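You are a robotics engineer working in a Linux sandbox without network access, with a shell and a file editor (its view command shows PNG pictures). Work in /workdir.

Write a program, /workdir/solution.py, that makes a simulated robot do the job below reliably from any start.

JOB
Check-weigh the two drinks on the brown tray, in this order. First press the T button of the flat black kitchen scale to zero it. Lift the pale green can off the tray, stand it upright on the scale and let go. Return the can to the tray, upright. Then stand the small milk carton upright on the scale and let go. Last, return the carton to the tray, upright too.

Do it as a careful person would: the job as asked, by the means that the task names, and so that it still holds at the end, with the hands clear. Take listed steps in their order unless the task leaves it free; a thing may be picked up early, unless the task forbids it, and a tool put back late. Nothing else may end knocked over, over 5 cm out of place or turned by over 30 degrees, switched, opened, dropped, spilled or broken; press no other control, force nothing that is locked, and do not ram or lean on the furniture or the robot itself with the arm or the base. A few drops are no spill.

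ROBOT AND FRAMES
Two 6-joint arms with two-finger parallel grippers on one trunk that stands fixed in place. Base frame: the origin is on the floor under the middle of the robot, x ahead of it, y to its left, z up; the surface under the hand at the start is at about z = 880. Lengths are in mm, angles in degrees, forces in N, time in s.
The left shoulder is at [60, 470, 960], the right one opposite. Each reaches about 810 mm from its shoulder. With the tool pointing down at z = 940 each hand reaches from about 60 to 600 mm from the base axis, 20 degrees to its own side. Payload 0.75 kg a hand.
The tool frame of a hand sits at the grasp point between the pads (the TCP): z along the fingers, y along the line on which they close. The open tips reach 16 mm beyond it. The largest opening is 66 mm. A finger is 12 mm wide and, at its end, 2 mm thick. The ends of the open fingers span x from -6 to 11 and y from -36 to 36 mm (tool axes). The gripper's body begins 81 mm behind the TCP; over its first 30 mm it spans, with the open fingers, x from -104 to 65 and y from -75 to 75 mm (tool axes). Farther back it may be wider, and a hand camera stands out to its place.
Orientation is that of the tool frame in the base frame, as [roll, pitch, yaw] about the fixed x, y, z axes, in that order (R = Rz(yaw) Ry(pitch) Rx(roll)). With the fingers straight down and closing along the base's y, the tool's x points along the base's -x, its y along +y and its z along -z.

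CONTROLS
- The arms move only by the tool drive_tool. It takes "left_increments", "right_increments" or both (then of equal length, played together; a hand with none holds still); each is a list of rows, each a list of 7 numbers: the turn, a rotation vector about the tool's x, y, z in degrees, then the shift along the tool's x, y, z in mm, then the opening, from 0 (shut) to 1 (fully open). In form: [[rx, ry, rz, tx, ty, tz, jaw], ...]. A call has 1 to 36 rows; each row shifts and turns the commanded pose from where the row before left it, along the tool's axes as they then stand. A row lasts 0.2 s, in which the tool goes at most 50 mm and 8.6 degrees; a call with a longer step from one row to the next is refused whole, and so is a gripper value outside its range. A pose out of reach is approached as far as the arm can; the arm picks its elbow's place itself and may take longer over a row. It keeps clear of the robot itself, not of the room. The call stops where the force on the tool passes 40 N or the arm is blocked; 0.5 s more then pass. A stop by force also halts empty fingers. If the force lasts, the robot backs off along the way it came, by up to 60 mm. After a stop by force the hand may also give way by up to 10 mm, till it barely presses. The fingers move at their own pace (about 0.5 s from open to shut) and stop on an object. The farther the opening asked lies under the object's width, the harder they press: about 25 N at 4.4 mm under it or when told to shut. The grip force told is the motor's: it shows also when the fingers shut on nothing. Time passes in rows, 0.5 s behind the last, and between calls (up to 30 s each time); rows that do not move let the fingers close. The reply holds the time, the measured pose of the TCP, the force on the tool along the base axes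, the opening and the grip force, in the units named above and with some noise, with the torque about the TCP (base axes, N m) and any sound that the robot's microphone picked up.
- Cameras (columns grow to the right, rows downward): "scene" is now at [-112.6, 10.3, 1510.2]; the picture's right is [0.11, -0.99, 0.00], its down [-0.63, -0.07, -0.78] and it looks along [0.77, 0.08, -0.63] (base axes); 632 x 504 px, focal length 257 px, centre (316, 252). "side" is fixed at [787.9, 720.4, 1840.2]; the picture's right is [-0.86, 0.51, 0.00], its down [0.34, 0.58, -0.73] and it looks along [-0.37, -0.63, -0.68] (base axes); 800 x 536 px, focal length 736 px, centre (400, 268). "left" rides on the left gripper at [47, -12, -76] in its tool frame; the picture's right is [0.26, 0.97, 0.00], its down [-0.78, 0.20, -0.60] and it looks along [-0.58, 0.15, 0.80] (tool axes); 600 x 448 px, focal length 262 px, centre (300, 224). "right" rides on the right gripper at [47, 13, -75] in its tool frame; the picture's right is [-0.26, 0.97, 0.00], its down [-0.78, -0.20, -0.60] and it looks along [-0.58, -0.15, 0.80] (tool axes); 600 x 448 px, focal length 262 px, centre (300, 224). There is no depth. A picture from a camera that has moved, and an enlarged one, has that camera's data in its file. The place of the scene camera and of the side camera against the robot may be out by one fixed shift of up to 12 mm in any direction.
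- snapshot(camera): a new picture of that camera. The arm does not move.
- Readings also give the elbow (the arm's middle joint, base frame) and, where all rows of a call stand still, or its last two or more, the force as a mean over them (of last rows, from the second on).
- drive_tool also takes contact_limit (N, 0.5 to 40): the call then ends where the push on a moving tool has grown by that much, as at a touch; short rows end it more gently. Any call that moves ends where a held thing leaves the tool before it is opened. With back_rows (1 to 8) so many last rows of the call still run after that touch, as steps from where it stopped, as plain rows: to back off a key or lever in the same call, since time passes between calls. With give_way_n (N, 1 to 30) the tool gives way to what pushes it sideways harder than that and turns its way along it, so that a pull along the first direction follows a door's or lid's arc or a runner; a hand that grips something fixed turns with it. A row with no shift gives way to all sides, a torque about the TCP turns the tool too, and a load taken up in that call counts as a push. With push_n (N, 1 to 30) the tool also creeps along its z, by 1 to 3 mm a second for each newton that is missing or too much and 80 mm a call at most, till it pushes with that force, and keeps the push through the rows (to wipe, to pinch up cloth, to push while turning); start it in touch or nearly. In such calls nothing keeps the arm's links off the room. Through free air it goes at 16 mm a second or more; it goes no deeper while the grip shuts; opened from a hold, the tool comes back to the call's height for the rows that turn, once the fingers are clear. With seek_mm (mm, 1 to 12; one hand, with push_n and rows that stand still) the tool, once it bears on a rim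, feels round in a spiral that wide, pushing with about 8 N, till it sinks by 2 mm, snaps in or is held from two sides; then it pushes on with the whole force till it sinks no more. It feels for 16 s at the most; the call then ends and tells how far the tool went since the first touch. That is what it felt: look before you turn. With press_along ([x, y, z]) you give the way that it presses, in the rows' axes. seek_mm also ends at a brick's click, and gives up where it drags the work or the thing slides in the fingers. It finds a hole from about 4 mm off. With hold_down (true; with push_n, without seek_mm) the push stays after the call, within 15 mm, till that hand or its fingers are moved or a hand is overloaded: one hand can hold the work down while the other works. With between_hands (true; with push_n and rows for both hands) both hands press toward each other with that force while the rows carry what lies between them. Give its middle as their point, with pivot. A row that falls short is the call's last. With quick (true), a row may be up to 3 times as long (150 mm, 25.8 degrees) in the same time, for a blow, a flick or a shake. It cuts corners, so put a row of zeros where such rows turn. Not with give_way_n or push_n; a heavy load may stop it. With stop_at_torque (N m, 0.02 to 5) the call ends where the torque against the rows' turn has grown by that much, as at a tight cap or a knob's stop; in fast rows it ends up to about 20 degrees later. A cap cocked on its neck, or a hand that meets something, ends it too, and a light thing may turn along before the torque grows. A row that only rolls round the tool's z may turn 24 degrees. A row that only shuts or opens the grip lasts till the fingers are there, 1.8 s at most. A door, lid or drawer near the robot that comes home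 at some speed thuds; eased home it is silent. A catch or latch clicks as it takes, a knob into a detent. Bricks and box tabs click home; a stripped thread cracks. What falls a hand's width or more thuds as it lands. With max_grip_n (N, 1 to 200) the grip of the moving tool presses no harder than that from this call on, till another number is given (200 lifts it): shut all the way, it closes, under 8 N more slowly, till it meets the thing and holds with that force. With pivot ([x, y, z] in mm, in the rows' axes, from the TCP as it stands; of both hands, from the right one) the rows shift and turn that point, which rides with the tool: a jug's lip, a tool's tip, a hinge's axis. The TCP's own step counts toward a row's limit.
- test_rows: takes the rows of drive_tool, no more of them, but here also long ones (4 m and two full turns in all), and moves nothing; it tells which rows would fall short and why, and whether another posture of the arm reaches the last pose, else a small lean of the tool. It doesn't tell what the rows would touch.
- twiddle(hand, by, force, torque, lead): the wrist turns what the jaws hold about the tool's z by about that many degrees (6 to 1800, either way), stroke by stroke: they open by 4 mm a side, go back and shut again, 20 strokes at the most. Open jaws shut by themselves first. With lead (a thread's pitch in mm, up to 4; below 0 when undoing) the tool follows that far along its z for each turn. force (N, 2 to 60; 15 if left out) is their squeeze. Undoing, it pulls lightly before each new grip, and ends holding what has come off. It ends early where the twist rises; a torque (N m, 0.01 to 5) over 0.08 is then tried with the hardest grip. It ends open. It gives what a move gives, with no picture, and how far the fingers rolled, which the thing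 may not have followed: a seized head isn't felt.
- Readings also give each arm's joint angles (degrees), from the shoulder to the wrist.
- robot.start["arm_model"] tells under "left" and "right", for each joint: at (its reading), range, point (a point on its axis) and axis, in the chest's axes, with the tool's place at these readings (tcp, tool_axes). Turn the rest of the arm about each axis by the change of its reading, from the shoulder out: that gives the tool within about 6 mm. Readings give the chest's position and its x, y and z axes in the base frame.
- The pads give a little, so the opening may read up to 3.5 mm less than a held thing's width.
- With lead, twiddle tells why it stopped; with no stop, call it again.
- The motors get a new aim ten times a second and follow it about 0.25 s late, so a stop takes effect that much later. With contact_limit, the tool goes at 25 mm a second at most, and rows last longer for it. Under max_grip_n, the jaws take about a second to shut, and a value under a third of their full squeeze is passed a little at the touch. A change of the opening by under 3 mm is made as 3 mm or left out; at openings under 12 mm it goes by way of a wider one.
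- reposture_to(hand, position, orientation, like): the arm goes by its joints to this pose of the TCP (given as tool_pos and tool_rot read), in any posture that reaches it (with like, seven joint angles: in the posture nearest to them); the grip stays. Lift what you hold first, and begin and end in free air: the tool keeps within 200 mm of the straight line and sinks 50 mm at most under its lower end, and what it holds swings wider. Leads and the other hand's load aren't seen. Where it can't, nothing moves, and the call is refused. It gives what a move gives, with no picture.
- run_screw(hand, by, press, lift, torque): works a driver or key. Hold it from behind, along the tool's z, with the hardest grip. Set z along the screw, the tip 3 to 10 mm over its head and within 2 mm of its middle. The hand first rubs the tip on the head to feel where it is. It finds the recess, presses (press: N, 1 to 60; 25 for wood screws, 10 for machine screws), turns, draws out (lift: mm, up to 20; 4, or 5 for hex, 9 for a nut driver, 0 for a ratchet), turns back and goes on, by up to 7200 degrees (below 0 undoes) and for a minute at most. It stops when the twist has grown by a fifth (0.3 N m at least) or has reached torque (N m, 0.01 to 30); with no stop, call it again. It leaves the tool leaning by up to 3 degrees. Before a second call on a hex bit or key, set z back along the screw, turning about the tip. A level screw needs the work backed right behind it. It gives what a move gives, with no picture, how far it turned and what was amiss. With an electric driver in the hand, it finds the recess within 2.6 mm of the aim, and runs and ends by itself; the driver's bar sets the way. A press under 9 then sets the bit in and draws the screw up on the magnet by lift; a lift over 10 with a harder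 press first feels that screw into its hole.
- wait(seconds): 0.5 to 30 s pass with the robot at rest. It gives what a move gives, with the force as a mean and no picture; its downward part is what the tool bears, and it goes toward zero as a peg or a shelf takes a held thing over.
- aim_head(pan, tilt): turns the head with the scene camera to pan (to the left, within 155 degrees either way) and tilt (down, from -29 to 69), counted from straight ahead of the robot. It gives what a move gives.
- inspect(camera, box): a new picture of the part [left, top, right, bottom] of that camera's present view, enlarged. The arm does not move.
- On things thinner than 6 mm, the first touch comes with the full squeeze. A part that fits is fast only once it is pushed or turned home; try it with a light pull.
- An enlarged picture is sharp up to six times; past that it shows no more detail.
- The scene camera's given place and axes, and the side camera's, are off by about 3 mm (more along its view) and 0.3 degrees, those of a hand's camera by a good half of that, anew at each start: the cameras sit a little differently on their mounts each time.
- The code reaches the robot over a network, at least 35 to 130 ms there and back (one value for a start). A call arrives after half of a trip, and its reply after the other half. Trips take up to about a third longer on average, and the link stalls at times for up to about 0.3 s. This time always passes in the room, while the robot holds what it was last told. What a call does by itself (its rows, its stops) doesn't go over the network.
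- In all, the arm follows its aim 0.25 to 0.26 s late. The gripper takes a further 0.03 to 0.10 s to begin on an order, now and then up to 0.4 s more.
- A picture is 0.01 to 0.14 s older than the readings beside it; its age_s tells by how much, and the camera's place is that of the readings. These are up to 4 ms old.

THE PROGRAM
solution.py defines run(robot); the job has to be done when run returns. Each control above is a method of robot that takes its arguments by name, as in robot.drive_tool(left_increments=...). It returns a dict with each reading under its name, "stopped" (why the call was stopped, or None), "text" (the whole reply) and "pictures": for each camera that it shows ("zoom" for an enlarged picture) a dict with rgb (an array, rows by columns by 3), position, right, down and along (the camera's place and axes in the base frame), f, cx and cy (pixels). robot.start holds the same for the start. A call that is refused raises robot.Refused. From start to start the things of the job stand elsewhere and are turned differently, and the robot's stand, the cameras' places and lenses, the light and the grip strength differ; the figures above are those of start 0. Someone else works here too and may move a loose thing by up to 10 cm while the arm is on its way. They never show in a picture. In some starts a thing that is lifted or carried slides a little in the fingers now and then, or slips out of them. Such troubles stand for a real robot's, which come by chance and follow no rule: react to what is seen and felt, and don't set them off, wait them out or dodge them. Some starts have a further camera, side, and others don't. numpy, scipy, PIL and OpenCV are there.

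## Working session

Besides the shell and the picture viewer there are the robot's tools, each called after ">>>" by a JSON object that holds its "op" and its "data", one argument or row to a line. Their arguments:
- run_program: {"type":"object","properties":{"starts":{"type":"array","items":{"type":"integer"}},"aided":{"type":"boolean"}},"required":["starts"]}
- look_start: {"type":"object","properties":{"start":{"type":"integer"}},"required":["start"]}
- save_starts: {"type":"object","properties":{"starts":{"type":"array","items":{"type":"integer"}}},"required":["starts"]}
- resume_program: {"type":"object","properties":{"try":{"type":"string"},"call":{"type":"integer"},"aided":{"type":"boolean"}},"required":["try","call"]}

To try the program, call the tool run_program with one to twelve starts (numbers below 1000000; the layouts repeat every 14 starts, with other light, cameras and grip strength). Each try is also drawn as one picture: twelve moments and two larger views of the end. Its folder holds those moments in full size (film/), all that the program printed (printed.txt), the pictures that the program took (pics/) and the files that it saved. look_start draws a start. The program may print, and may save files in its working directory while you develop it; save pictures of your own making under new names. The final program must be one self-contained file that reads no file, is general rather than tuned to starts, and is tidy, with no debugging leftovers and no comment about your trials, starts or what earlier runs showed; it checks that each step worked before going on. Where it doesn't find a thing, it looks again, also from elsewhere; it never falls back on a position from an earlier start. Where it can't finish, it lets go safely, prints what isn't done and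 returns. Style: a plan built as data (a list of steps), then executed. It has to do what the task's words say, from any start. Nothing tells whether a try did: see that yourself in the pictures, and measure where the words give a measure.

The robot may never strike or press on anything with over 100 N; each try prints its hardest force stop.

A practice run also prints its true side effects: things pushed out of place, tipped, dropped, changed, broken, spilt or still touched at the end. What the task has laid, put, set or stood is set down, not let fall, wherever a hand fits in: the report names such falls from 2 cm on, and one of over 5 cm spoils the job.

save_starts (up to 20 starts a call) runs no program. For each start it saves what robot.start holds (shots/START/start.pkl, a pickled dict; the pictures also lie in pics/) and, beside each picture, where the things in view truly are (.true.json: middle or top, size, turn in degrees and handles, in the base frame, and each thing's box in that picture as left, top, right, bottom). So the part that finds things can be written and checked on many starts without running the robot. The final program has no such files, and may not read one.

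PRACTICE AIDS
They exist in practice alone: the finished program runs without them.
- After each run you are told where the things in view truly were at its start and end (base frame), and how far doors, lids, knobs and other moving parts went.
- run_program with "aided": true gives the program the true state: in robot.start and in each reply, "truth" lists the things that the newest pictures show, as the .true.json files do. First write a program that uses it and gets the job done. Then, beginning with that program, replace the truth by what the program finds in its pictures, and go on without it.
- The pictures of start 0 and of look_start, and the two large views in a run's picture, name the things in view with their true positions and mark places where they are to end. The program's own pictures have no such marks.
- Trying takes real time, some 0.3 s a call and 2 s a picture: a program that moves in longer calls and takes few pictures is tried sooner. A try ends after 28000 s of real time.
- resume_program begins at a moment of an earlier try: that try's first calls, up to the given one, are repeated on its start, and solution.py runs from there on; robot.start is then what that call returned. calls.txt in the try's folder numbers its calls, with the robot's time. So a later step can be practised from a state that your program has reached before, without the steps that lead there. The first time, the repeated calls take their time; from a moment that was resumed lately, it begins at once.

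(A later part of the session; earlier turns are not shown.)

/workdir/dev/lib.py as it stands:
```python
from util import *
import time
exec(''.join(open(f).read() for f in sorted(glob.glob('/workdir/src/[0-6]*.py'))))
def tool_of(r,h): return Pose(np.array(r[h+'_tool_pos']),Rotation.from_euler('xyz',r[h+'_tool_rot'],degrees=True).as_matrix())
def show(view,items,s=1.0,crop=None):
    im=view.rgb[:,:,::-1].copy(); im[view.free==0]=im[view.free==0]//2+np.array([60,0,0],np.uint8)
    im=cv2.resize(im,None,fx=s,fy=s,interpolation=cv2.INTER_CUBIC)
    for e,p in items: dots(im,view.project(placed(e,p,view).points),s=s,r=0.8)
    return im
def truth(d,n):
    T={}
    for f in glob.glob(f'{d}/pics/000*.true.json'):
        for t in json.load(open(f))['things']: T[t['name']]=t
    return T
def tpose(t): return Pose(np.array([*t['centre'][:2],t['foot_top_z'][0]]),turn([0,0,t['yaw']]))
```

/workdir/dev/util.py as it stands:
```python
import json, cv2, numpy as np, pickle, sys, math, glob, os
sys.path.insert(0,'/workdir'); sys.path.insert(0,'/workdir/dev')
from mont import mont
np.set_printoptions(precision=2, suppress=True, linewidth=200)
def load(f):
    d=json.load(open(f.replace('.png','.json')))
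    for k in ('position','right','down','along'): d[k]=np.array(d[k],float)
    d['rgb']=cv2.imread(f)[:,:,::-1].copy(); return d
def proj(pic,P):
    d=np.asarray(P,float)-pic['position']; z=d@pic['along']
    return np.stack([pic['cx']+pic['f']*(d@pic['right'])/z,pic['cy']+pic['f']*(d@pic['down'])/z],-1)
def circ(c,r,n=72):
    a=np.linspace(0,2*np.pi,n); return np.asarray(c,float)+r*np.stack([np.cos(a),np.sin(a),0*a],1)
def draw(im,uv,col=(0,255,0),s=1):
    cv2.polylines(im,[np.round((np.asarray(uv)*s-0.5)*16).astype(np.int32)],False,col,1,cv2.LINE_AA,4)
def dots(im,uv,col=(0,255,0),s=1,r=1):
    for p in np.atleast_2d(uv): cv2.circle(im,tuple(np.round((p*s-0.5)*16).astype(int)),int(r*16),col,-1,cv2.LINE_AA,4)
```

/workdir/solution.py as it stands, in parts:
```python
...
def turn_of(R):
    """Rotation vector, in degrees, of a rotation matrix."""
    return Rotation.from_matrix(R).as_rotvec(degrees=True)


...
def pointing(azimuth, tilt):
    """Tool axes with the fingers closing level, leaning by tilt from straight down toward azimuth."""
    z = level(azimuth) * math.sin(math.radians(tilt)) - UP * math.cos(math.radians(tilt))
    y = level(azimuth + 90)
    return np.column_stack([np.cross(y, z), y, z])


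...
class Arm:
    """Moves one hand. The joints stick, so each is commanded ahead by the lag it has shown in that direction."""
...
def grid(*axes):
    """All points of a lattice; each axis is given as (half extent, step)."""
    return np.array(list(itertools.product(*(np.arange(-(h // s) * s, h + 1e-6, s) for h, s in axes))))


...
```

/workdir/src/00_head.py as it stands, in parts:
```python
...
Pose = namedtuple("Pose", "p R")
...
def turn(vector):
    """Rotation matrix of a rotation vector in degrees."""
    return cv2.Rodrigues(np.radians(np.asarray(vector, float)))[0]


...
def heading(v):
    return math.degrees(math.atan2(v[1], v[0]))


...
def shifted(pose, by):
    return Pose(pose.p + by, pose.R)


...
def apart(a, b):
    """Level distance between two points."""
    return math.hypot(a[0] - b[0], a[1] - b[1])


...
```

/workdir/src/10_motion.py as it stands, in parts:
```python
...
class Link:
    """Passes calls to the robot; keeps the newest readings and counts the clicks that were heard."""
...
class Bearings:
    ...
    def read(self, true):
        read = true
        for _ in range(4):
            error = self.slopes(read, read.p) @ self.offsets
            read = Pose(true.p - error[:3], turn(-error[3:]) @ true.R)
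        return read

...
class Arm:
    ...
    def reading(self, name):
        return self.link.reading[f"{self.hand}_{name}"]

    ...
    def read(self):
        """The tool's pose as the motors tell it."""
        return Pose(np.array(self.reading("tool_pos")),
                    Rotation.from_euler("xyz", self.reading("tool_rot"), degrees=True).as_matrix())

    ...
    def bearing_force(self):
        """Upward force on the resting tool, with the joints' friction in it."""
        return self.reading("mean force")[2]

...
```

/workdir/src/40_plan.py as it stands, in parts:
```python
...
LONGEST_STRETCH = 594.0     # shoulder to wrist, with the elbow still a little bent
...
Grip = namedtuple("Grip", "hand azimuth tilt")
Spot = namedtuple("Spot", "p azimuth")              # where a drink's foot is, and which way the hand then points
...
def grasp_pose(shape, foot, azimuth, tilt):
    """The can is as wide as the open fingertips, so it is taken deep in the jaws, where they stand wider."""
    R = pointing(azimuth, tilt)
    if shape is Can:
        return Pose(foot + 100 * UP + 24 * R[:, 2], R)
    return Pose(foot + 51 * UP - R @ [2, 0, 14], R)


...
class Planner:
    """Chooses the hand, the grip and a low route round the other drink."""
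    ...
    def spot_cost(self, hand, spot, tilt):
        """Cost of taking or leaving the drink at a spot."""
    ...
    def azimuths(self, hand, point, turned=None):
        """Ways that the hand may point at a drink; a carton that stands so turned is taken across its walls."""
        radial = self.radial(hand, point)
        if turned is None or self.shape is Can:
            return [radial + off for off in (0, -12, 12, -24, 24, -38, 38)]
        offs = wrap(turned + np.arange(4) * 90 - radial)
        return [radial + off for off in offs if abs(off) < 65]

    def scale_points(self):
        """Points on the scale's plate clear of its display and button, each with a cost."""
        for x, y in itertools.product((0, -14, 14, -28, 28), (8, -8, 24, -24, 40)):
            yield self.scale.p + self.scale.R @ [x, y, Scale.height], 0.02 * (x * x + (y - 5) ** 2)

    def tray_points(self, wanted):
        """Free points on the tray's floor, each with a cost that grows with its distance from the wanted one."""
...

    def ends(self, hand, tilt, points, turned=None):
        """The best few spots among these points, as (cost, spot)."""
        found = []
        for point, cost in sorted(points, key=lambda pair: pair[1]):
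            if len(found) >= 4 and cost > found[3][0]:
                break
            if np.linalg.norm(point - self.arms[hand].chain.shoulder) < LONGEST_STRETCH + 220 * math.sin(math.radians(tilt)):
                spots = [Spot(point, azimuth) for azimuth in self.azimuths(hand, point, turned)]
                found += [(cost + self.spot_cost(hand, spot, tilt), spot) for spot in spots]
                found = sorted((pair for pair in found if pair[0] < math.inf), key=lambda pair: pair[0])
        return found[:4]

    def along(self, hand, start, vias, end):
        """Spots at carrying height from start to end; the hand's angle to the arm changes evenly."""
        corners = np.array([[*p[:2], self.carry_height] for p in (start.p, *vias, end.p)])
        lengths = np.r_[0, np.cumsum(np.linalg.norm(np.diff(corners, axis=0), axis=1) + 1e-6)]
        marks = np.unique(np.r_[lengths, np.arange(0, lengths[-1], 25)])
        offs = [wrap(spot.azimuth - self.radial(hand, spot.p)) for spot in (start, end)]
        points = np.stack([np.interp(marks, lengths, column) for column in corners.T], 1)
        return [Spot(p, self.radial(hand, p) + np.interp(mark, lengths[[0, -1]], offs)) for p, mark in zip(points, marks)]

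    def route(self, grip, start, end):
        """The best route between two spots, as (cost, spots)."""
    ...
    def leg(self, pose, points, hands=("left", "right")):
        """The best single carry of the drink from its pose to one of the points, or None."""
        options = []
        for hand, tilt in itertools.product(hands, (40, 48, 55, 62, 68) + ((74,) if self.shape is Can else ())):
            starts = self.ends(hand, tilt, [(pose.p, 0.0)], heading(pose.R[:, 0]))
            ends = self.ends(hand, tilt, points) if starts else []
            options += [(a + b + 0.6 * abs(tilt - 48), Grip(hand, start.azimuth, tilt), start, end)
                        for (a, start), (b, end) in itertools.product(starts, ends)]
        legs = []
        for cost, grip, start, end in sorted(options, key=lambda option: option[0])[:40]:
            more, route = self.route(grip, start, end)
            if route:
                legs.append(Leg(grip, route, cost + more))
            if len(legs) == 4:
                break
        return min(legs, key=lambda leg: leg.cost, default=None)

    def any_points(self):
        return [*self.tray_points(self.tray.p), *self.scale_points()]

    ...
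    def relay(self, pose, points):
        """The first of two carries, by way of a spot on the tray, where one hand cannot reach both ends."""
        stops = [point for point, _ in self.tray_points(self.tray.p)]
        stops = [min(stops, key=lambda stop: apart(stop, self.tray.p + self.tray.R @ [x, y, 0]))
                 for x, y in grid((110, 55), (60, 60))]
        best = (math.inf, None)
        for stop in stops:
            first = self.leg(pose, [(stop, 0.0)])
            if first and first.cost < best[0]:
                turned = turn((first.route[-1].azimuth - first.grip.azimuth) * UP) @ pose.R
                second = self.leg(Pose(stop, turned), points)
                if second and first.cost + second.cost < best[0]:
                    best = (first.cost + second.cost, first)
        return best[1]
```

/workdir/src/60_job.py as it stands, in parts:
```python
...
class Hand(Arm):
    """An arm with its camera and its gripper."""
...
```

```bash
        if np.linalg.norm(self.pose.p - self.rest.p) > 30:
            self.travel(self.rest)
        if not self.command_known:
            self.reset_command()

    def sight(self, shape, expected, radius, known=None):
        """Where the hand's camera sees a thing near its expected pose. Its known place corrects the bearings."""
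        read = self.read
        view = hand_view(self.link.picture(self.hand), read, self.width, self.mount)
        guess = compose(read, relative(self.pose, expected))
        step = radius / 9
        fit = search(view, shape.edges, turned_poses(guess, (-5, 0, 5) if shape.symmetry and radius > 15 else (0,)),
                     grid((radius, step), (radius, step), (0.7 * radius, step)),
                     [20, 20, 20, 3, 3, 6 if shape.symmetry else 0], max(1.0, step / 2), tries=6)
        if not good(shape, fit, 0.25):
            raise Setback(f"the {self.hand} hand does not see the {shape.name} where it was")
        mark = Pose(shape.mark, np.eye(3))
        seen = compose(fit.pose, mark)
        if known:
            self.bearings.add(read, seen, compose(known, mark), shape is not Can)
        seen = compose(self.pose, relative(read, seen))
        R = turn(heading(seen.R[:, 0]) * UP)
        return Pose(seen.p - R @ shape.mark, R)

    def trim(self, target):
        """Bring the fingers in line with the target across their closing direction, by the waist alone."""
        for _ in range(3):
            miss = (target.p - self.pose.p) @ target.R[:, 1]
            if abs(miss) < 1.0:
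                break
            lever = np.cross(UP, self.read.p - self.chain.shoulder) @ target.R[:, 1]
            change = math.degrees(miss / lever) * self.chain.waist_sense
            self.drive([self.chain.offset(self.command, [change, 0, 0])] * 3)

    def holds(self, drink):
        low, high = HELD_WIDTH[drink]
        return self.jaw < 1 and low <= self.width <= high

    def let_go(self):
        """Open fully. The gripper ignores an order to open by under 3 mm, so then it squeezes first."""
        for _ in range(3):
            if 62 < self.width < FULL_OPENING - 1 and self.jaw < 1:
                self.set_jaws(0.0)
            self.set_jaws(1.0, rows=4)
            if self.width >= FULL_OPENING - 1:
                return
            self.set_jaws(0.0)
        raise Trouble(f"the {self.hand} gripper does not open")

    def feel_down(self, farthest, enough):
        """Sink in small steps till the force has grown by enough; tells whether it has."""
        free = self.bearing_force()
        for _ in range(math.ceil(farthest / 3)):
            self.sink(3)
            free = min(free, self.bearing_force())
            if self.bearing_force() - free > enough:
                return True
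        return False

    def clear_off(self):
        """Let go, rise straight out from among the things, and park."""
        self.let_go()
        pose = self.pose
        lowest = pose.p[2] + (HAND @ pose.R[2]).min()
        rise = WORKTOP + Scale.height + Can.height + 12 - lowest
        if rise > 0:
            first = min(rise, 60.0)
            back = -level(heading(pose.p - self.chain.shoulder)) * 0.4 * (rise - first)
            self.follow([shifted(pose, first * UP), shifted(pose, rise * UP + back)], step=10)
        self.park()


# ---------------------------------------------------------------- the job

class Job:
    """The steps. Each begins and ends with the hands parked and the room freshly surveyed."""

    def __init__(self, robot):
        self.link = Link(robot)
        self.hands = {hand: Hand(self.link, hand) for hand in ("left", "right")}
        self.room = Room(self.link, self.hands)
        self.homes = {}             # where each drink stood, in the tray's frame

    def look_round(self):
        for hand in self.hands.values():
            hand.clear_off()
        self.room.survey()

    def persist(self, attempt, worked):
        """Make attempts, and look round after each, till one has worked."""
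        last = "it did not hold"
        for _ in range(ATTEMPTS):
            try:
                attempt()
            except Setback as setback:
                last = setback
                print(f"Trying again: {setback}.")
            self.look_round()
            if worked():
                return
        raise Trouble(last)

    # ---- getting ready

    def find_things(self):
        self.look_round()
        places = self.room.places
        self.homes = {drink: relative(places[Tray], places[drink]) for drink in DRINKS}

    def take_bearings(self, name):
        """Let a hand's camera see the nearest thing from three sides, while that thing stays put."""
        hand, looks = self.hands[name], {}

        def attempt():
            hand.bearings = Bearings(hand.chain)
            places = self.room.places
            shape = min((Scale, *DRINKS), key=lambda shape: apart(places[shape].p, hand.chain.shoulder))
            place = looks["place"] = places[shape]
            looks["shape"] = shape
            radial = heading(place.p - hand.chain.shoulder)
            for side in (0, 1, -1):
                views = [Pose(place.p + (shape.height + 8) * UP - (200 if shape is Scale else 130) * R[:, 2], R)
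                         for R in (pointing(radial + side * off, 42) for off in (38, 28, 18))]
                for pose in [pose for pose in views if posture_cost(hand, pose) < 10][:1]:
                    hand.travel(pose)
                    hand.sight(shape, place, 45, known=place)

        self.persist(attempt, lambda: len(hand.bearings.sightings) >= 2
                     and apart(self.room.places[looks["shape"]].p, looks["place"].p) < 6)

    # ---- the button

    def press_tare(self):
        clicks = []
        self.persist(lambda: clicks.append(self.press_once()), lambda: any(clicks))

    def press_once(self):
        scale = self.room.places[Scale]

        def over_button(scale, R, back):
            return Pose(scale.p + scale.R @ Scale.button + 12 * UP - R @ FINGERTIP - back * R[:, 2], R)

        def cost(hand, R):
            poses = [over_button(scale, R, back) for back in (0, 140)]
            room = min(gap(HAND @ R.T + pose.p, drink, self.room.places[drink]) for pose in poses for drink in DRINKS)
            return max(posture_cost(hand, pose) for pose in poses) + (math.inf if room < LEAST_GAP else max(0, 50 - room))

        button = scale.p + scale.R @ Scale.button
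        ways = [(cost(hand, R) + abs(tilt - 28) + 0.3 * abs(off) + 0.05 * apart(button, hand.chain.shoulder), hand, R)
                for hand in self.hands.values() for tilt in (28, 36, 44) for off in (0, -20, 20, -40, 40)
                for R in [pointing(heading(button - hand.chain.shoulder) + off, tilt)]]
        least, hand, R = min(ways, key=lambda way: way[0])
        if least == math.inf:
            raise Trouble("no hand reaches the T button")
        hand.jaw = 0.0
        hand.travel(over_button(scale, R, 140))
        seen = hand.sight(Scale, scale, 30)
        for back in (50, 8):
            hand.follow([over_button(seen, R, back)], step=15)
            seen = hand.sight(Scale, seen, 12)
        hand.follow([shifted(over_button(seen, R, 0), -5 * UP)], step=3, settle=False)
        clicks, free = self.link.clicks, hand.bearing_force()
        for _ in range(10):
            hand.sink(3)
            if hand.bearing_force() - free > (4 if self.link.clicks > clicks else 10):
                break
        hand.follow([shifted(hand.pose, 25 * UP), over_button(seen, R, 140)], step=15)
        if self.link.clicks == clicks:
            raise Setback("the T button did not click")
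        return True

    # ---- the drinks

    def goal_points(self, planner, drink, base):
        if base is Scale:
            return list(planner.scale_points())
        return list(planner.tray_points(compose(self.room.places[Tray], self.homes[drink]).p))

    def stand(self, drink, base):
        self.persist(lambda: self.move_once(drink, base), lambda: self.room.stands_on(drink, base))

    def move_once(self, drink, base):
        """Carry a drink to its base, or as far as a spot from which the other hand can go on."""
        place = self.room.places[drink]
        planner = Planner(self.hands, dict(self.room.places), drink)
        points = self.goal_points(planner, drink, base)
        leg = planner.leg(place, points)
        direct = leg is not None
        leg = leg or planner.relay(place, points)
        if not leg:
            raise Trouble(f"no hand can bring the {drink.name} to the {base.name}")
        hand = self.hands[leg.grip.hand]
        self.take(hand, drink, leg.grip)
        end = self.carry(hand, drink, leg, base if direct else None)
        self.set_down(hand, drink, end, leg.grip.tilt)

    def take(self, hand, drink, grip):
        place = self.room.places[drink]

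        def at(pose_for, seen):
            off = wrap(heading(seen.R[:, 0]) - heading(place.R[:, 0]), 90) if drink is Carton else 0.0
            return pose_for(drink, seen.p, grip.azimuth + off, grip.tilt)

        hand.travel(at(look_pose, place))
        seen = hand.sight(drink, place, 24)
        if apart(seen.p, place.p) > 20:
            raise Setback(f"the {drink.name} has been moved")
        hover = at(hover_pose, seen)
        hand.follow([shifted(hover, 14 * UP - 30 * hover.R[:, 2])], step=15)
        seen = hand.sight(drink, seen, 12, known=place)
        hand.follow([at(hover_pose, seen)], step=8)
        seen = hand.sight(drink, seen, 8)
        grasp = at(grasp_pose, seen)
        hand.trim(grasp)
        hand.follow([grasp], step=6)
        if hand.pose.p[2] - grasp.p[2] > 9:
            raise Setback(f"a finger has landed on the {drink.name}")
        hand.set_jaws(0.5, GRIP_FORCE[drink], rows=7)
        if not hand.holds(drink):
            raise Setback(f"the fingers did not close on the {drink.name}")

    def carry(self, hand, drink, leg, base):
        """Follow the route; where things have been moved meanwhile, take a new one. Returns the spot to set down on."""
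        grip, route = leg.grip, leg.route
        for _ in range(3):
            poses = [grasp_pose(drink, *spot, grip.tilt) for spot in route[:-1]]
            hand.follow(poses[:1], step=6)
            hand.follow(poses[1:] or poses, step=16, degrees=4)
            if not hand.holds(drink):
                raise Setback(f"the {drink.name} has slipped")
            if not self.room.glance(drink, Pose(route[-2].p, np.eye(3))):
                break
            planner = Planner(self.hands, dict(self.room.places), drink)
            points = self.goal_points(planner, drink, base) if base else list(planner.tray_points(route[-1].p))
            route = planner.onward(grip, route[-2], points) or planner.onward(grip, route[-2], planner.any_points())
            if not route:
                raise Trouble(f"there is no place left to set the {drink.name} down")
        return route[-1]

    def set_down(self, hand, drink, spot, tilt):
        target = grasp_pose(drink, *spot, tilt)
        hand.follow([shifted(target, 9 * UP)], step=3, settle=False)
        if not hand.feel_down(33, TOUCH_FORCE):
            raise Setback(f"nothing was felt under the {drink.name}")
        hand.follow([hand.pose])
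        hand.let_go()
        hand.follow([shifted(hand.pose, hover_pose(drink, *spot, tilt).p - target.p + 6 * UP)], step=6)
        hand.follow([look_pose(drink, *spot, tilt)], step=20)

    def check_tray(self):
        for drink in (Can, Carton):
            if not self.room.stands_on(drink, Tray):
                self.stand(drink, Tray)

    def give_up(self):
        """Put down whatever is held, and get the hands clear."""
        for hand in self.hands.values():
            try:
                if any(hand.holds(drink) for drink in DRINKS):
                    hand.sink(12)
                    hand.feel_down(60, TOUCH_FORCE)
                hand.clear_off()
            except (Trouble, self.link.robot.Refused) as trouble:
                print(f"The {hand.hand} hand could not be cleared: {trouble}.")


Step = namedtuple("Step", "words action arguments")

PLAN = [
    Step("find the tray, the scale and the drinks", Job.find_things, ()),
    Step("take bearings with the left hand", Job.take_bearings, ("left",)),
    Step("take bearings with the right hand", Job.take_bearings, ("right",)),
    Step("press the T button", Job.press_tare, ()),
    Step("stand the can on the scale and let go", Job.stand, (Can, Scale)),
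    Step("return the can to the tray", Job.stand, (Can, Tray)),
    Step("stand the carton on the scale and let go", Job.stand, (Carton, Scale)),
    Step("return the carton to the tray", Job.stand, (Carton, Tray)),
    Step("check that both drinks stand on the tray", Job.check_tray, ()),
]


def run(robot):
    job = Job(robot)
    for number, step in enumerate(PLAN):
        try:
            step.action(job, *step.arguments)
        except (Trouble, robot.Refused) as trouble:
            job.give_up()
            print(f"Stopped: {trouble}. Not done: " + "; ".join(left.words for left in PLAN[number:]) + ".")
            return
        print(f"Done: {step.words}.")
E
python3 - <<'E'
s=open('/workdir/src/40_plan.py').read()
s=s.replace('''    def relay(self''','''    def any_points(self):
        return [*self.tray_points(self.tray.p), *self.scale_points()]

    def onward(self, grip, start, points):
        """The best route to one of the points for a drink that is already in the hand, or None."""
        routes = [(cost + more, route) for cost, end in self.ends(grip.hand, grip.tilt, points)
                  for more, route in [self.route(grip, start, end)] if route]
        return min(routes, key=lambda pair: pair[0], default=(0, None))[1]

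    def relay(self''')
open('/workdir/src/40_plan.py','w').write(s)
E
sed -i 's/\[0-4\]\*/[0-6]*/' dev/lib.py
cat > dev/t10.py <<'E'
from lib import *
N={Can:'empty soda can',Carton:'chocolate milk carton',Scale:'kitchen scale',Tray:'mess tray'}
class R0: pass
for s in range(14):
    r=R0(); r.start=pickle.load(open(f'shots/{s}/start.pkl','rb')); L=Link(r); arms={h:Arm(L,h) for h in ('left','right')}
    if s==0:
        for a in arms.values(): print(a.chain.arm_joints(a.read),a.reading('joint angles'),a.chain.wrist_angles(a.read),a.chain.arm_joints(a.chain.offset(a.read,[1,2,3]))-a.chain.arm_joints(a.read))
    T=truth(f'shots/{s}',0); P={k:tpose(T[n]) for k,n in N.items()}; P[Carton]=Pose(P[Carton].p,np.eye(3))
    out=f'{s}'
    for sh in (Can,Carton):
        t0=time.time(); pl=Planner(arms,P,sh); pts=list(pl.scale_points()); leg=pl.leg(P[sh],pts); rel=''
        if not leg: leg=pl.relay(P[sh],pts); rel='RELAY'
        if not leg: out+=' | none'; continue
        g=leg.grip; e=leg.route[-1]
        out+=f' | {sh.name} {rel} {g.hand[0]} az {g.azimuth:.0f}->{e.azimuth:.0f} t{g.tilt} c{leg.cost:.0f} {((e.p-P[Scale].p)@P[Scale].R)[:2].round()}'
        if not rel:
            back=pl.leg(Pose(e.p,turn([0,0,e.azimuth-g.azimuth])@P[sh].R),list(pl.tray_points(P[sh].p)))
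            out+=f' back {back.grip.hand[0]} t{back.grip.tilt} c{back.cost:.0f} {(back.route[-1].p-P[sh].p)[:2].round()}' if back else ' NOBACK'
        out+=f' {time.time()-t0:.1f}s'
    print(out)
E
python3 dev/t10.py
```

```text
[60.17 16.34 56.58] [60.1, 16.4, 0.0, 56.5, 0.0, 107.6, 60.2] (107.47657986330518, 0.11690812458629399) [1. 2. 3.]
[59.89 14.47 59.07] [59.9, 14.5, 0.0, 59.1, 0.0, 107.2, 59.9] (107.20584296098598, 0.04720947030392487) [1. 2. 3.]
0 | can  r az 64->66 t55 c50 [-0.  8.] back r t48 c47 [  0. -16.] 0.5s | carton  l az -0->-64 t48 c75 [-14.   8.] back l t48 c73 [  0. -14.] 0.5s
1 | can  l az -2->-63 t55 c70 [-0. 24.] back l t55 c61 [  0. -15.] 0.5s | carton  l az -0->-64 t48 c82 [-0.  8.] back l t48 c86 [  0. -14.] 0.5s
2 | can  r az 55->-4 t62 c89 [0. 8.] back r t55 c75 [-30. -16.] 0.3s | carton  l az -0->-45 t68 c144 [ 0. 24.] NOBACK 0.8s
3 | can  r az 49->18 t48 c35 [-0.  8.] back r t48 c34 [0. 0.] 0.5s | carton  l az 0->-52 t55 c69 [14.  8.] back l t55 c72 [  0. -14.] 0.6s
4 | can  r az 55->80 t62 c88 [0. 8.] back r t55 c72 [-30. -16.] 0.5s | carton  l az 0->-63 t48 c83 [14. -8.] back l t48 c81 [  0. -14.] 0.5s
5 | can  r az 64->66 t55 c38 [-0.  8.] back r t48 c33 [  0. -16.] 0.5s | carton  l az 0->-60 t48 c66 [ 0. -8.] back l t48 c69 [  0. -14.] 0.5s
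6 | can  l az 1->-44 t74 c143 [-28. -24.] back r t55 c84 [-60. -16.] 0.4s | carton  l az -0->-44 t62 c124 [-14.  -8.] back l t62 c122 [  0. -14.] 0.7s
7 | can  r az 49->33 t40 c29 [-0.  8.] back r t40 c28 [0. 0.] 0.4s | carton  l az 0->-46 t62 c129 [ 28. -24.] back r t40 c80 [-90. -36.] 0.6s
8 | can  l az -2->-57 t55 c54 [ 0. -8.] back l t55 c52 [  0. -15.] 0.5s | carton  l az 0->-57 t48 c73 [ 0. -8.] back l t48 c74 [  0. -14.] 0.5s
9 | can  r az 49->21 t40 c50 [0. 8.] back r t48 c52 [0. 0.] 0.4s | carton  l az -0->-54 t68 c133 [-28.  24.] back r t40 c96 [-90. -36.] 0.5s
10 | can  l az -2->-64 t48 c52 [0. 8.] back l t48 c49 [  0. -15.] 0.6s | carton  l az -0->-52 t48 c65 [0. 8.] back l t48 c74 [  0. -14.] 0.5s
11 | can  r az 55->1 t62 c79 [-0.  8.] back r t55 c62 [-30. -16.] 0.4s | carton  l az -0->-57 t48 c100 [-14.  -8.] back l t48 c100 [  0. -14.] 0.7s
12 | can  l az 1->-45 t74 c133 [ 0. 40.] back r t55 c81 [-60. -16.] 0.4s | carton  l az 0->-46 t62 c117 [-0. 24.] back l t62 c117 [  0. -14.] 0.6s
13 | can  r az 49->29 t40 c48 [0. 8.] back r t48 c47 [0. 0.] 0.4s | carton RELAY l az 0->-25 t48 c27 [-239. -253.] 1.5s
```

```bash
cd /workdir && cat > dev/t17.py <<'E'
from lib import *
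N={Can:'empty soda can',Carton:'chocolate milk carton',Scale:'kitchen scale',Tray:'mess tray'}
class R0: pass
s=2
r=R0(); r.start=pickle.load(open(f'shots/{s}/start.pkl','rb')); L=Link(r); arms={h:Arm(L,h) for h in ('left','right')}
T=truth(f'shots/{s}',0); P={k:tpose(T[n]) for k,n in N.items()}; P[Carton]=Pose(P[Carton].p,np.eye(3))
P[Can]=shifted(P[Can],[-30,-16,0])
sh=Carton; pl=Planner(arms,P,sh); pts=list(pl.scale_points()); leg=pl.leg(P[sh],pts); e=leg.route[-1]; g=leg.grip
print(g,e,leg.cost)
pose=Pose(e.p,turn([0,0,e.azimuth-g.azimuth])@P[sh].R); tp=list(pl.tray_points(P[sh].p))
for hand in ('left','right'):
  for tilt in (40,48,55,62,68):
    st=pl.ends(hand,tilt,[(pose.p,0.)],heading(pose.R[:,0])); en=pl.ends(hand,tilt,tp)
    print(hand,tilt,[(round(c),round(s.azimuth)) for c,s in st],[(round(c),(s.p-P[Tray].p)[:2].round(),round(s.azimuth)) for c,s in en])
    if st and en: print('   ',[pl.route(Grip(hand,st[0][1].azimuth,tilt),st[0][1],x[1])[0] for x in en])
E
python3 dev/t17.py
```

```text
Grip(hand='left', azimuth=np.float64(-3.552713678800501e-15), tilt=68) Spot(p=array([ 473.66, -171.23,  898.  ]), azimuth=-45.18024329074825) 151.60026171308914
left 40 [] [(10, array([ 0., 66.]), -53), (10, array([ 0., 65.]), -53), (11, array([ 0., 66.]), -5), (11, array([ 0., 66.]), -41)]
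left 48 [] [(10, array([ 0., 66.]), -53), (10, array([ 0., 65.]), -53), (11, array([ 0., 66.]), -5), (12, array([ 0., 65.]), -5)]
left 55 [] [(14, array([ 0., 66.]), -67), (14, array([ 0., 66.]), -53), (14, array([ 0., 66.]), -5), (14, array([ 0., 65.]), -53)]
left 62 [] [(18, array([ 0., 66.]), -67), (18, array([ 0., 65.]), -67), (19, array([ 0., 66.]), -5), (19, array([ 0., 66.]), -53)]
left 68 [(14, -45)] [(20, array([ 0., 66.]), -67), (20, array([ 0., 65.]), -67), (22, array([15., 65.]), -66), (22, array([-15.,  65.]), -68)]
    [inf, inf, inf, inf]
right 40 [(3, 45)] []
right 48 [(19, 45)] []
right 55 [] [(67, array([-90.,  22.]), 52)]
right 62 [] [(57, array([-90.,  22.]), 40)]
right 68 [] [(50, array([-90.,  22.]), 40), (75, array([-90.,  22.]), 52)]
```

```bash
cd /workdir && python3 - <<'E'
s=open('/workdir/src/40_plan.py').read()
a=s.index('    def ends('); b=s.index('    def along(')
s=s[:a]+'''    def ends(self, hand, tilt, points, turned=None):
        """Good spots among these points, as (cost, spot): for each way of pointing, the best two that lie apart."""
        shoulder, reach = self.arms[hand].chain.shoulder, LONGEST_STRETCH + 230 * math.sin(math.radians(tilt))
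        ways = {}
        for point, cost in sorted((pair for pair in points if apart(pair[0], shoulder) < reach), key=lambda pair: pair[1]):
            for way, azimuth in enumerate(self.azimuths(hand, point, turned)):
                kept = ways.setdefault(way, [])
                if len(kept) < 4 or cost + 10 < kept[0][0]:
                    spot = Spot(point, azimuth)
                    total = cost + self.spot_cost(hand, spot, tilt)
                    if total < math.inf:
                        ways[way] = sorted(kept + [(total, spot)], key=lambda pair: pair[0])
        found = []
        for best, *others in filter(None, ways.values()):
            found += [best] + [pair for pair in others if apart(pair[1].p, best[1].p) > 25][:1]
        return sorted(found, key=lambda pair: pair[0])

'''+s[b:]
s=s.replace("key=lambda option: option[0])[:40]:","key=lambda option: option[0])[:150]:")
s=s.replace('''        stops = [point for point, _ in self.tray_points(self.tray.p)]
        stops = [min(stops, key=lambda stop: apart(stop, self.tray.p + self.tray.R @ [x, y, 0]))
                 for x, y in grid((110, 55), (60, 60))]
''','''        stops = []
        for point, _ in sorted(self.any_points(), key=lambda pair: apart(pair[0], self.scale.p)):
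            if all(apart(point, stop) > 40 for stop in stops + [pose.p]):
                stops.append(point)
''').replace("by way of a spot on the tray,","by way of another spot,")
open('/workdir/src/40_plan.py','w').write(s)
E
python3 dev/t10.py | tail -14
cat > dev/trace.py <<'E'


# ======== development tracing
import pickle, time as _time
np.set_printoptions(precision=1, suppress=True, linewidth=200)
_N={Can:'empty soda can',Carton:'chocolate milk carton',Scale:'kitchen scale',Tray:'mess tray'}
_T={}; _LOG=open('trace.txt','w') if False else None; _L=[None]
def _log(*a):
    global _LOG
    if _LOG is None: _LOG=open('trace.txt','w')
    print('%5.0f #%d'%(_L[0].reading['time'],_L[0].n),*a,file=_LOG,flush=True)
_call=Link.call
def _c(self,name,**kw):
    _L[0]=self; self.n=getattr(self,'n',0)+1
    if not hasattr(self,'keys'): self.keys=set(l.split(':')[0] for l in self.robot.start['text'].split('\n'))
    r=_call(self,name,**kw)
    for t in r.get('truth') or []: _T[t['name']]=t
    if 'left_tool_pos' in r:
        for l in r['text'].split('\n'):
            if l.split(':')[0] not in self.keys and 'joints allow' not in l and 'mean force' not in l: _log('   !!',name,l)
    return r
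Link.call=_c
def _tp(sh):
    t=_T.get(_N[sh])
    return None if t is None else np.array([*t['centre'][:2],t['foot_top_z'][0]])
def _ts(sh):
    t=_T.get(_N[sh])
    return '' if t is None else 'true %s yaw %.0f tilt %.0f'%(_tp(sh),t['yaw'],t['tilt'])
_search=search; _last=[None]
def search(*a,**k):
    f=_search(*a,**k); _last[0]=f; return f
_sight=Hand.sight
def _s(self,shape,expected,radius,known=None):
    try: r=_sight(self,shape,expected,radius,known)
    except Setback: _log('  sight FAIL',shape.name,'%.2f %.2f'%_last[0][1:],_ts(shape)); raise
    _log('  sight',self.hand,shape.name,'%.2f %.2f'%_last[0][1:],'vs exp',r.p+r.R@shape.mark-expected.p-expected.R@shape.mark,'yaw %.1f'%heading(r.R[:,0]),('off',self.bearings.offsets) if known else '')
    return r
Hand.sight=_s
_good=good
def good(shape,fit,seen=0.5):
    g=_good(shape,fit,seen); _SC[shape.name]='%.2f/%.2f'%fit[1:]
    if not g: _log('    low',shape.name,'%.2f %.2f'%fit[1:],fit.pose.p)
    return g
_SC={}
def _wrap(cls,name,after):
    f=getattr(cls,name)
    def g(self,*a,**k):
        r=f(self,*a,**k); after(self,r,*a,**k); return r
    setattr(cls,name,g)
def _pl(room): return ' | '.join('%s %s %.0f %s%s'%(s.name,p.p[:2].round(),heading(p.R[:,0]),_SC.get(s.name),' '+_ts(s) if s in DRINKS else '') for s,p in room.places.items())
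_wrap(Room,'survey',lambda s,r:_log('survey',_pl(s)))
_wrap(Room,'glance',lambda s,r,*a:_log('  glance',r,_pl(s)))
_wrap(Hand,'trim',lambda s,r,t:(_log('  trim',t.R.T@(s.pose.p-t.p),turn_of(t.R.T@s.pose.R),np.round(s.reading('joint angles'))),setattr(s,'_t',t)))
_sj=Arm.set_jaws
def _j(self,opening,force=200,rows=5):
    before=self.pose; _sj(self,opening,force,rows)
    if opening!=1 or self.width<65.5 or hasattr(self,'_t'):
        t=getattr(self,'_t',None)
        _log('  jaws',self.hand,opening,force,'->',self.width,self.reading('finger_force'),'at' if opening==0.5 else '',*((pointing(heading(t.R[:,1])-90,0).T@(before.p-t.p),turn_of(t.R.T@before.R)) if t and opening==0.5 else ()))
        if opening==1: self.__dict__.pop('_t',None)
Arm.set_jaws=_j
_wrap(Arm,'sink',lambda s,r,d:_log('    sink z %.1f f %.1f'%(s.pose.p[2],s.bearing_force())))
_take=Job.take
def _t(self,hand,drink,grip): _log('take',drink.name,grip.hand,'az %.0f'%grip.azimuth,grip.tilt); _take(self,hand,drink,grip)
Job.take=_t
_sd=Job.set_down
def _d(self,hand,drink,spot,tilt):
    _log('set down',spot.p,'az %.0f'%spot.azimuth,'tcp z %.1f'%grasp_pose(drink,*spot,tilt).p[2],'width',hand.width,np.round(hand.reading('joint angles'))); _sd(self,hand,drink,spot,tilt)
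Job.set_down=_d
E
cat > build.sh <<'E'
#!/bin/bash
cd /workdir
if [ "$1" = dev ]; then cat src/*.py dev/trace.py > solution.py; else cat src/*.py > solution.py; fi
python3 -c "import solution"
E
chmod +x build.sh; ./build.sh dev
```

```text
0 | can  r az 64->66 t55 c50 [-0.  8.] back r t48 c48 [-15.   0.] 0.4s | carton  l az -0->-64 t48 c75 [-14.   8.] back l t48 c71 [-15. -15.] 0.4s
1 | can  l az -2->-63 t55 c70 [-0. 24.] back l t55 c63 [-15.   0.] 0.5s | carton  l az -0->-52 t48 c80 [-0.  8.] back l t48 c87 [  0. -14.] 0.6s
2 | can  r az 55->-4 t62 c89 [0. 8.] back r t55 c73 [-30. -16.] 0.3s | carton  l az -0->-47 t62 c143 [-28.  24.] back l t62 c119 [-15. -15.] 1.1s
3 | can  r az 49->18 t48 c35 [-0.  8.] back r t48 c34 [0. 0.] 0.4s | carton  l az 0->-52 t55 c69 [14.  8.] back l t55 c72 [  0. -14.] 0.5s
4 | can  r az 55->80 t62 c88 [0. 8.] back r t55 c70 [-30. -16.] 0.5s | carton  l az 0->-51 t48 c79 [14. -8.] back l t48 c81 [  0. -14.] 0.5s
5 | can  r az 64->66 t55 c38 [-0.  8.] back r t48 c36 [-15.   0.] 0.5s | carton  l az 0->-48 t48 c65 [ 0. -8.] back l t48 c66 [  0. -14.] 0.5s
6 | can  l az 1->-44 t74 c143 [-28. -24.] back r t55 c84 [-60. -16.] 0.4s | carton  l az -0->-44 t62 c124 [-14.  -8.] back l t62 c116 [-15. -15.] 0.7s
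7 | can  r az 49->33 t40 c29 [-0.  8.] back r t40 c28 [0. 0.] 0.3s | carton  l az 0->-46 t62 c129 [ 28. -24.] back r t40 c80 [-90. -36.] 0.6s
8 | can  l az -2->-57 t55 c54 [ 0. -8.] back l t55 c53 [-15.   0.] 0.5s | carton  l az 0->-45 t48 c66 [ 0. -8.] back l t48 c68 [  0. -14.] 0.4s
9 | can  r az 49->21 t40 c50 [0. 8.] back r t40 c51 [0. 0.] 0.3s | carton  l az -0->-54 t68 c133 [-28.  24.] back r t40 c96 [-90. -36.] 0.5s
10 | can  l az -2->-64 t48 c52 [0. 8.] back l t48 c51 [0. 0.] 0.5s | carton  l az -0->-52 t48 c65 [0. 8.] back l t48 c74 [  0. -14.] 0.4s
11 | can  r az 55->1 t62 c79 [-0.  8.] back r t55 c62 [-30. -16.] 0.3s | carton  l az -0->-44 t55 c99 [-14.   8.] back l t55 c100 [-15. -15.] 0.7s
12 | can  l az 1->-45 t74 c133 [ 0. 40.] back r t55 c81 [-60. -16.] 0.5s | carton  l az 0->-46 t62 c117 [-0. 24.] back l t62 c114 [-15. -15.] 0.7s
13 | can  r az 49->29 t40 c48 [0. 8.] back r t40 c47 [0. 0.] 0.3s | carton RELAY l az 0->-25 t48 c27 [-239. -253.] 0.3s
```

>>> {"op": "run_program", "data": {
  "starts": [56],
  "aided": true
}}

```text
start 56: the program ran to its end; ended at 284 s after 163 calls; force stops 0; side effects: none; picture: runs/012_start56/film.png
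truly, at the start (base frame, mm): kitchen scale tare button middle [358.0, -286.0, 899.0], slid to -0.0 (shut 0.0, open 2.0); empty soda can middle [480.0, 70.0, 945.0], turned -90.0 degrees; kitchen scale middle [375.0, -185.0, 889.0], turned -42.0 degrees; mess tray middle [480.0, 120.0, 890.0], turned 0.0 degrees; chocolate milk carton middle [480.0, 200.0, 933.0], turned -90.0 degrees
truly, at the end (base frame, mm): kitchen scale tare button middle [358.0, -286.0, 899.0], slid to -0.0 (shut 0.0, open 2.0); empty soda can middle [466.0, 61.0, 945.0], turned -104.0 degrees; kitchen scale middle [375.0, -185.0, 889.0], turned -42.0 degrees; mess tray middle [480.0, 120.0, 890.0], turned 0.0 degrees; chocolate milk carton middle [468.0, 189.0, 933.0], turned -85.0 degrees; orange middle [366.0, -660.0, 921.0], turned -101.0 degrees; salad spinner crank middle [284.0, 750.0, 947.0], turned to 0.0 degrees (shut 0.0, open 360.0); orange middle [440.0, -678.0, 919.0], turned -52.0 degrees; orange middle [354.0, -735.0, 918.0], turned -39.0 degrees
truly, parts that move: kitchen scale tare button slides from 0 (shut) to 2 (open) mm: -0 at the start, -0 to 2 on the way, -0 at the end; salad spinner crank turns from 0 (shut) to 360 (open) degrees: 0 at the start, 0 to 0 on the way, 0 at the end; third island back left drawer slides from 0 (shut) to 260 (open) mm: 0 at the start, 0 to 0 on the way, 0 at the end
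Done: find the tray, the scale and the drinks.
Done: take bearings with the left hand.
Done: take bearings with the right hand.
Done: press the T button.
Done: stand the can on the scale and let go.
Done: return the can to the tray.
Done: stand the carton on the scale and let go.
Done: return the carton to the tray.
Done: check that both drinks stand on the tray.
```

```bash
cd /workdir; cut -c1-260 runs/012_start56/trace.txt
```

```text
   12 #12 survey tray [490. 121.] -0 0.55/1.00 | scale [ 386. -190.] -42 0.75/1.00 | carton [495. 203.] 1 0.65/1.00 true [480. 200. 884.] yaw -90 tilt 0 | can [496.  70.] -0 0.66/1.00 true [480.  70. 884.] yaw -90 tilt 0
   19 #14   sight left carton 0.57 0.83 vs exp [-1.2  0.2 -0. ] yaw -0.5 ('off', array([ 0.7,  0.1, -0. , -0.2, -0.3, -1.7,  5.2, -0.7,  0.1]))
   22 #16   sight left carton 0.69 0.83 vs exp [ 0.4 -1.7  1.8] yaw 0.3 ('off', array([ 1.1,  0.2, -0. , -1.4,  0. , -0.4,  6.2,  1.2, -0. ]))
   26 #18   sight left carton 0.65 0.82 vs exp [-1.9 -1.3 -3.9] yaw 1.2 ('off', array([ 1.3,  0. , -0.1, -2.4,  0.2,  0.2,  9.1,  2.5,  1.5]))
   33 #23 survey tray [490. 121.] -0 0.55/1.00 | scale [ 386. -190.] -42 0.75/1.00 | carton [495. 203.] 1 0.65/1.00 true [480. 200. 884.] yaw -90 tilt 0 | can [496.  70.] -0 0.67/1.00 true [480.  70. 884.] yaw -90 tilt 0
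   37 #25   sight right scale 0.74 0.70 vs exp [-0.5  0.7 -0.6] yaw -42.1 ('off', array([-0.4, -0.1, -0.1,  0.5,  0.2,  1. ,  2.4, -3.3,  1.4]))
   40 #27   sight right scale 0.71 0.55 vs exp [-1.5  0.9 -1.5] yaw -42.4 ('off', array([-0.8, -0.1, -0.2,  1.8,  0.5,  0.3,  6. , -6. ,  2.6]))
   45 #29   sight right scale 0.75 0.85 vs exp [-0.3  0.2  0.1] yaw -41.8 ('off', array([-0.9, -0.1, -0.2,  1.9,  0.6,  0.2,  6.1, -5.5,  2.6]))
   51 #34 survey tray [490. 121.] -0 0.55/1.00 | scale [ 386. -190.] -42 0.75/1.00 | carton [495. 203.] 1 0.65/1.00 true [480. 200. 884.] yaw -90 tilt 0 | can [496.  70.] -0 0.66/1.00 true [480.  70. 884.] yaw -90 tilt 0
   54 #36   sight right scale 0.73 0.65 vs exp [-1.1  0.2  1. ] yaw -42.2 
   57 #38   sight right scale 0.72 0.46 vs exp [-0.7  0.   0.7] yaw -42.1 
   59 #40   sight right scale 0.69 0.31 vs exp [-0.4  0.5  0.1] yaw -41.7 
   63 #42     sink z 924.1 f 7.5
   64 #43     sink z 921.9 f 7.8
   66 #44    !! drive_tool heard: click
   66 #44     sink z 920.4 f 11.8
   74 #50 survey tray [490. 121.] -0 0.55/1.00 | scale [ 386. -190.] -42 0.74/1.00 | carton [495. 203.] 1 0.65/1.00 true [480. 200. 884.] yaw -90 tilt 0 | can [496.  70.] -0 0.66/1.00 true [480.  70. 884.] yaw -90 tilt 0
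   74 #50 take can right az 51 55
   80 #52   sight right can 0.61 0.78 vs exp [-6.7 -5.1  2.4] yaw -0.1 
   82 #54   sight right can 0.73 0.42 vs exp [ 1.6 -0.3 -0.9] yaw -0.3 ('off', array([-1.1,  0.1, -0.2,  1.9,  0.6,  0.2,  6.3, -3.5,  3.1]))
   85 #56   sight right can 0.78 0.56 vs exp [-0.1  0.3  0.1] yaw -0.3 
   87 #58   trim [-40.5  -0.9 -28.6] [ 0.1  0.4 -0. ] [53. 41.  0. 51. -3. 32.  1.]
   92 #60   jaws right 0.5 9 -> 58.5 5.6 at [-0.1 -0.8 -2.4] [ 0.1  0.1 -0.1]
  102 #64   glance False tray [490. 121.] 0 0.54/1.00 | scale [ 386. -190.] -42 0.74/0.52 | carton [495. 203.] 0 0.65/1.00 true [480. 200. 884.] yaw -90 tilt 0 | can [496.  70.] -0 0.78/0.56 true [ 382. -181.  907.] yaw -138 tilt 1
  102 #64 set down [ 391.1 -183.8  898. ] az 3 tcp z 984.2 width 58.5 [ 58.   3.   0. 116. -68.  46.  97.]
  105 #66     sink z 992.8 f 6.0
  107 #67     sink z 989.6 f 6.0
  108 #68     sink z 988.8 f 7.9
  110 #69     sink z 988.0 f 9.6
  113 #71   jaws right 1.0 200 -> 66.1 0.0 
  125 #78     low can 0.32 1.00 [444.2 186.9 884. ]
  125 #78     low can 0.32 1.00 [444.2 186.9 884. ]
  125 #78     low can 0.32 1.00 [444.2 186.9 884. ]
  125 #78 survey tray [490. 121.] 0 0.54/1.00 | scale [ 386. -190.] -42 0.69/1.00 | carton [495. 203.] 1 0.65/1.00 true [480. 200. 884.] yaw -90 tilt 0 | can [ 396. -185.] -42 0.65/1.00 true [ 382. -181.  898.] yaw -139 tilt 0
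  125 #78 take can right az 16 48
  130 #80   sight right can 0.61 0.79 vs exp [-3.9  1.5  2.2] yaw -42.4 
  132 #82   sight right can 0.73 0.42 vs exp [-0.  -0.5 -0.2] yaw -42.5 ('off', array([-1.1,  0.1, -0.2,  1.9,  0.7,  0.4,  7.4, -3.8,  2.8]))
  134 #84   sight right can 0.77 0.58 vs exp [-0.1 -0.2  0.2] yaw -42.5 
  136 #85   trim [-39.3   0.2 -36.3] [ 0.   0.3 -0.2] [ 53.  -4.   0. 113. -46.  38.  62.]
  141 #87   jaws right 0.5 9 -> 59.3 5.3 at [-0.  -0.5 -0.2] [0.5 0.1 0. ]
  149 #91   glance False tray [490. 121.] -0 0.57/0.69 | scale [ 385. -190.] -42 0.74/0.67 | carton [495. 203.] 1 0.65/1.00 true [480. 200. 884.] yaw -90 tilt 0 | can [ 396. -185.] -42 0.77/0.58 true [471.  58. 911.] yaw -104 tilt 0
  149 #91 set down [480.8  55.5 884. ] az 51 tcp z 967.9 width 59.3 [53. 41.  0. 52. -3. 39.  1.]
  154 #93     sink z 971.1 f 5.9
  156 #94     sink z 969.0 f 6.1
  157 #95     sink z 968.7 f 6.0
  159 #96     sink z 968.7 f 9.7
  162 #98   jaws right 1.0 200 -> 66.1 0.0 
  174 #105     low can 0.12 1.00 [ 278.  -225.3  898. ]
  174 #105     low can 0.12 1.00 [ 278.  -225.3  898. ]
  174 #105     low can 0.12 1.00 [ 278.  -225.3  898. ]
  174 #105 survey tray [490. 121.] -0 0.54/1.00 | scale [ 386. -190.] -42 0.75/1.00 | carton [495. 203.] 1 0.65/1.00 true [480. 200. 884.] yaw -90 tilt 0 | can [481.  61.] -0 0.67/1.00 true [466.  61. 884.] yaw -104 tilt 0
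  174 #105 take carton left az 1 55
  179 #107   sight left carton 0.68 0.76 vs exp [-0.1 -1.3  2.1] yaw 0.5 
  182 #109   sight left carton 0.62 0.44 vs exp [-0.4  0.5 -1.4] yaw 1.0 ('off', array([ 1.3,  0. , -0.1, -2.5,  0.2,  0.4,  9.5,  3.3,  1.5]))
  184 #111   sight left carton 0.71 0.61 vs exp [-2.2  0.1  0.1] yaw -1.0 
  184 #111   trim [-49.1   0.1 -34.2] [-1.7  0.4 -1.1] [ 49.   8.   0. 108. -67.  43.  91.]
  190 #113   jaws left 0.5 14 -> 56.6 13.0 at [ 0.6 -0.1  2.1] [-0.1  0.2  0.1]
  202 #117     low tray 0.72 0.38 [496.3 120.7 880. ]
  202 #117     low tray 0.72 0.38 [496.2 120.6 880. ]
  202 #118   glance False tray [490. 121.] -0 0.72/0.38 | scale [ 385. -190.] -42 0.74/0.57 | carton [495. 203.] 1 0.71/0.61 true [ 366. -176.  909.] yaw -141 tilt 1 | can [481.  61.] -0 0.67/1.00 true [466.  61. 884.] yaw -104 tilt 0
  202 #118 set down [ 380.7 -174.4  898. ] az -52 tcp z 958.7 width 56.6 [ 70.  45.   0.  53. -29.  32.  34.]
  205 #120     sink z 959.6 f -2.2
  206 #121     sink z 957.8 f -3.0
  208 #122     sink z 957.6 f -1.8
  209 #123     sink z 957.5 f -1.1
  211 #124     sink z 957.5 f -0.5
  212 #125     sink z 957.3 f 1.4
  215 #127   jaws left 1.0 200 -> 66.1 0.1 
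  228 #134     low carton 0.31 1.00 [483.3  60.  884. ]
  228 #134     low carton 0.31 1.00 [483.3  60.  884. ]
  228 #134     low carton 0.31 1.00 [483.3  60.  884. ]
  228 #134 survey tray [490. 121.] -0 0.60/1.00 | scale [ 386. -190.] -42 0.73/1.00 | carton [ 382. -177.] 129 0.65/1.00 true [ 369. -173.  898.] yaw -141 tilt 0 | can [481.  61.] -0 0.67/1.00 true [466.  61. 884.] yaw -104 tilt 0
  228 #134 take carton left az -51 55
  235 #136   sight left carton 0.63 0.76 vs exp [3.2 3.4 0.1] yaw 129.9 
  237 #138   sight left carton 0.55 0.46 vs exp [-2.4 -0.7 -0.4] yaw 129.5 ('off', array([ 1.2,  0. , -0.1, -2.4,  0.1,  0.4,  9.5,  3.3,  1.6]))
  239 #140   sight left carton 0.63 0.57 vs exp [-1.   1.7  1.1] yaw 128.1 
  239 #140   trim [-51.3  -0.5 -34.2] [-1.1  0.5 -0.8] [ 70.  44.   0.  45. -26.  40.  29.]
  246 #142   jaws left 0.5 14 -> 56.6 12.9 at [0.2 2.1 5.3] [-0.2  0.7  0.1]
  257 #147   glance False tray [490. 121.] -0 0.62/0.66 | scale [ 386. -190.] -42 0.74/1.00 | carton [ 382. -177.] 129 0.63/0.57 true [465. 188. 920.] yaw -86 tilt 1 | can [481.  61.] -0 0.64/1.00 true [466.  61. 884.] yaw -104 tilt 0
  257 #147 set down [479.7 187.8 884. ] az 4 tcp z 944.7 width 56.6 [ 53.  11.   0. 109. -70.  46. 100.]
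  262 #149     sink z 949.0 f 4.0
  263 #150     sink z 945.9 f 3.8
  265 #151     sink z 943.6 f 3.8
  266 #152     sink z 941.1 f 4.2
  268 #153     sink z 940.9 f 6.0
  269 #154     sink z 940.8 f 7.5
  272 #156   jaws left 1.0 200 -> 66.1 0.1 
  284 #163     low carton 0.22 1.00 [ 315.6 -251.   898. ]
  284 #163     low carton 0.22 1.00 [ 315.6 -251.   898. ]
  284 #163     low carton 0.22 1.00 [ 315.6 -251.   898. ]
  284 #163 survey tray [490. 121.] -0 0.58/1.00 | scale [ 386. -190.] -42 0.74/1.00 | carton [483. 192.] 5 0.64/1.00 true [468. 189. 884.] yaw -85 tilt 0 | can [481.  61.] -0 0.67/1.00 true [466.  61. 884.] yaw -104 tilt 0
```

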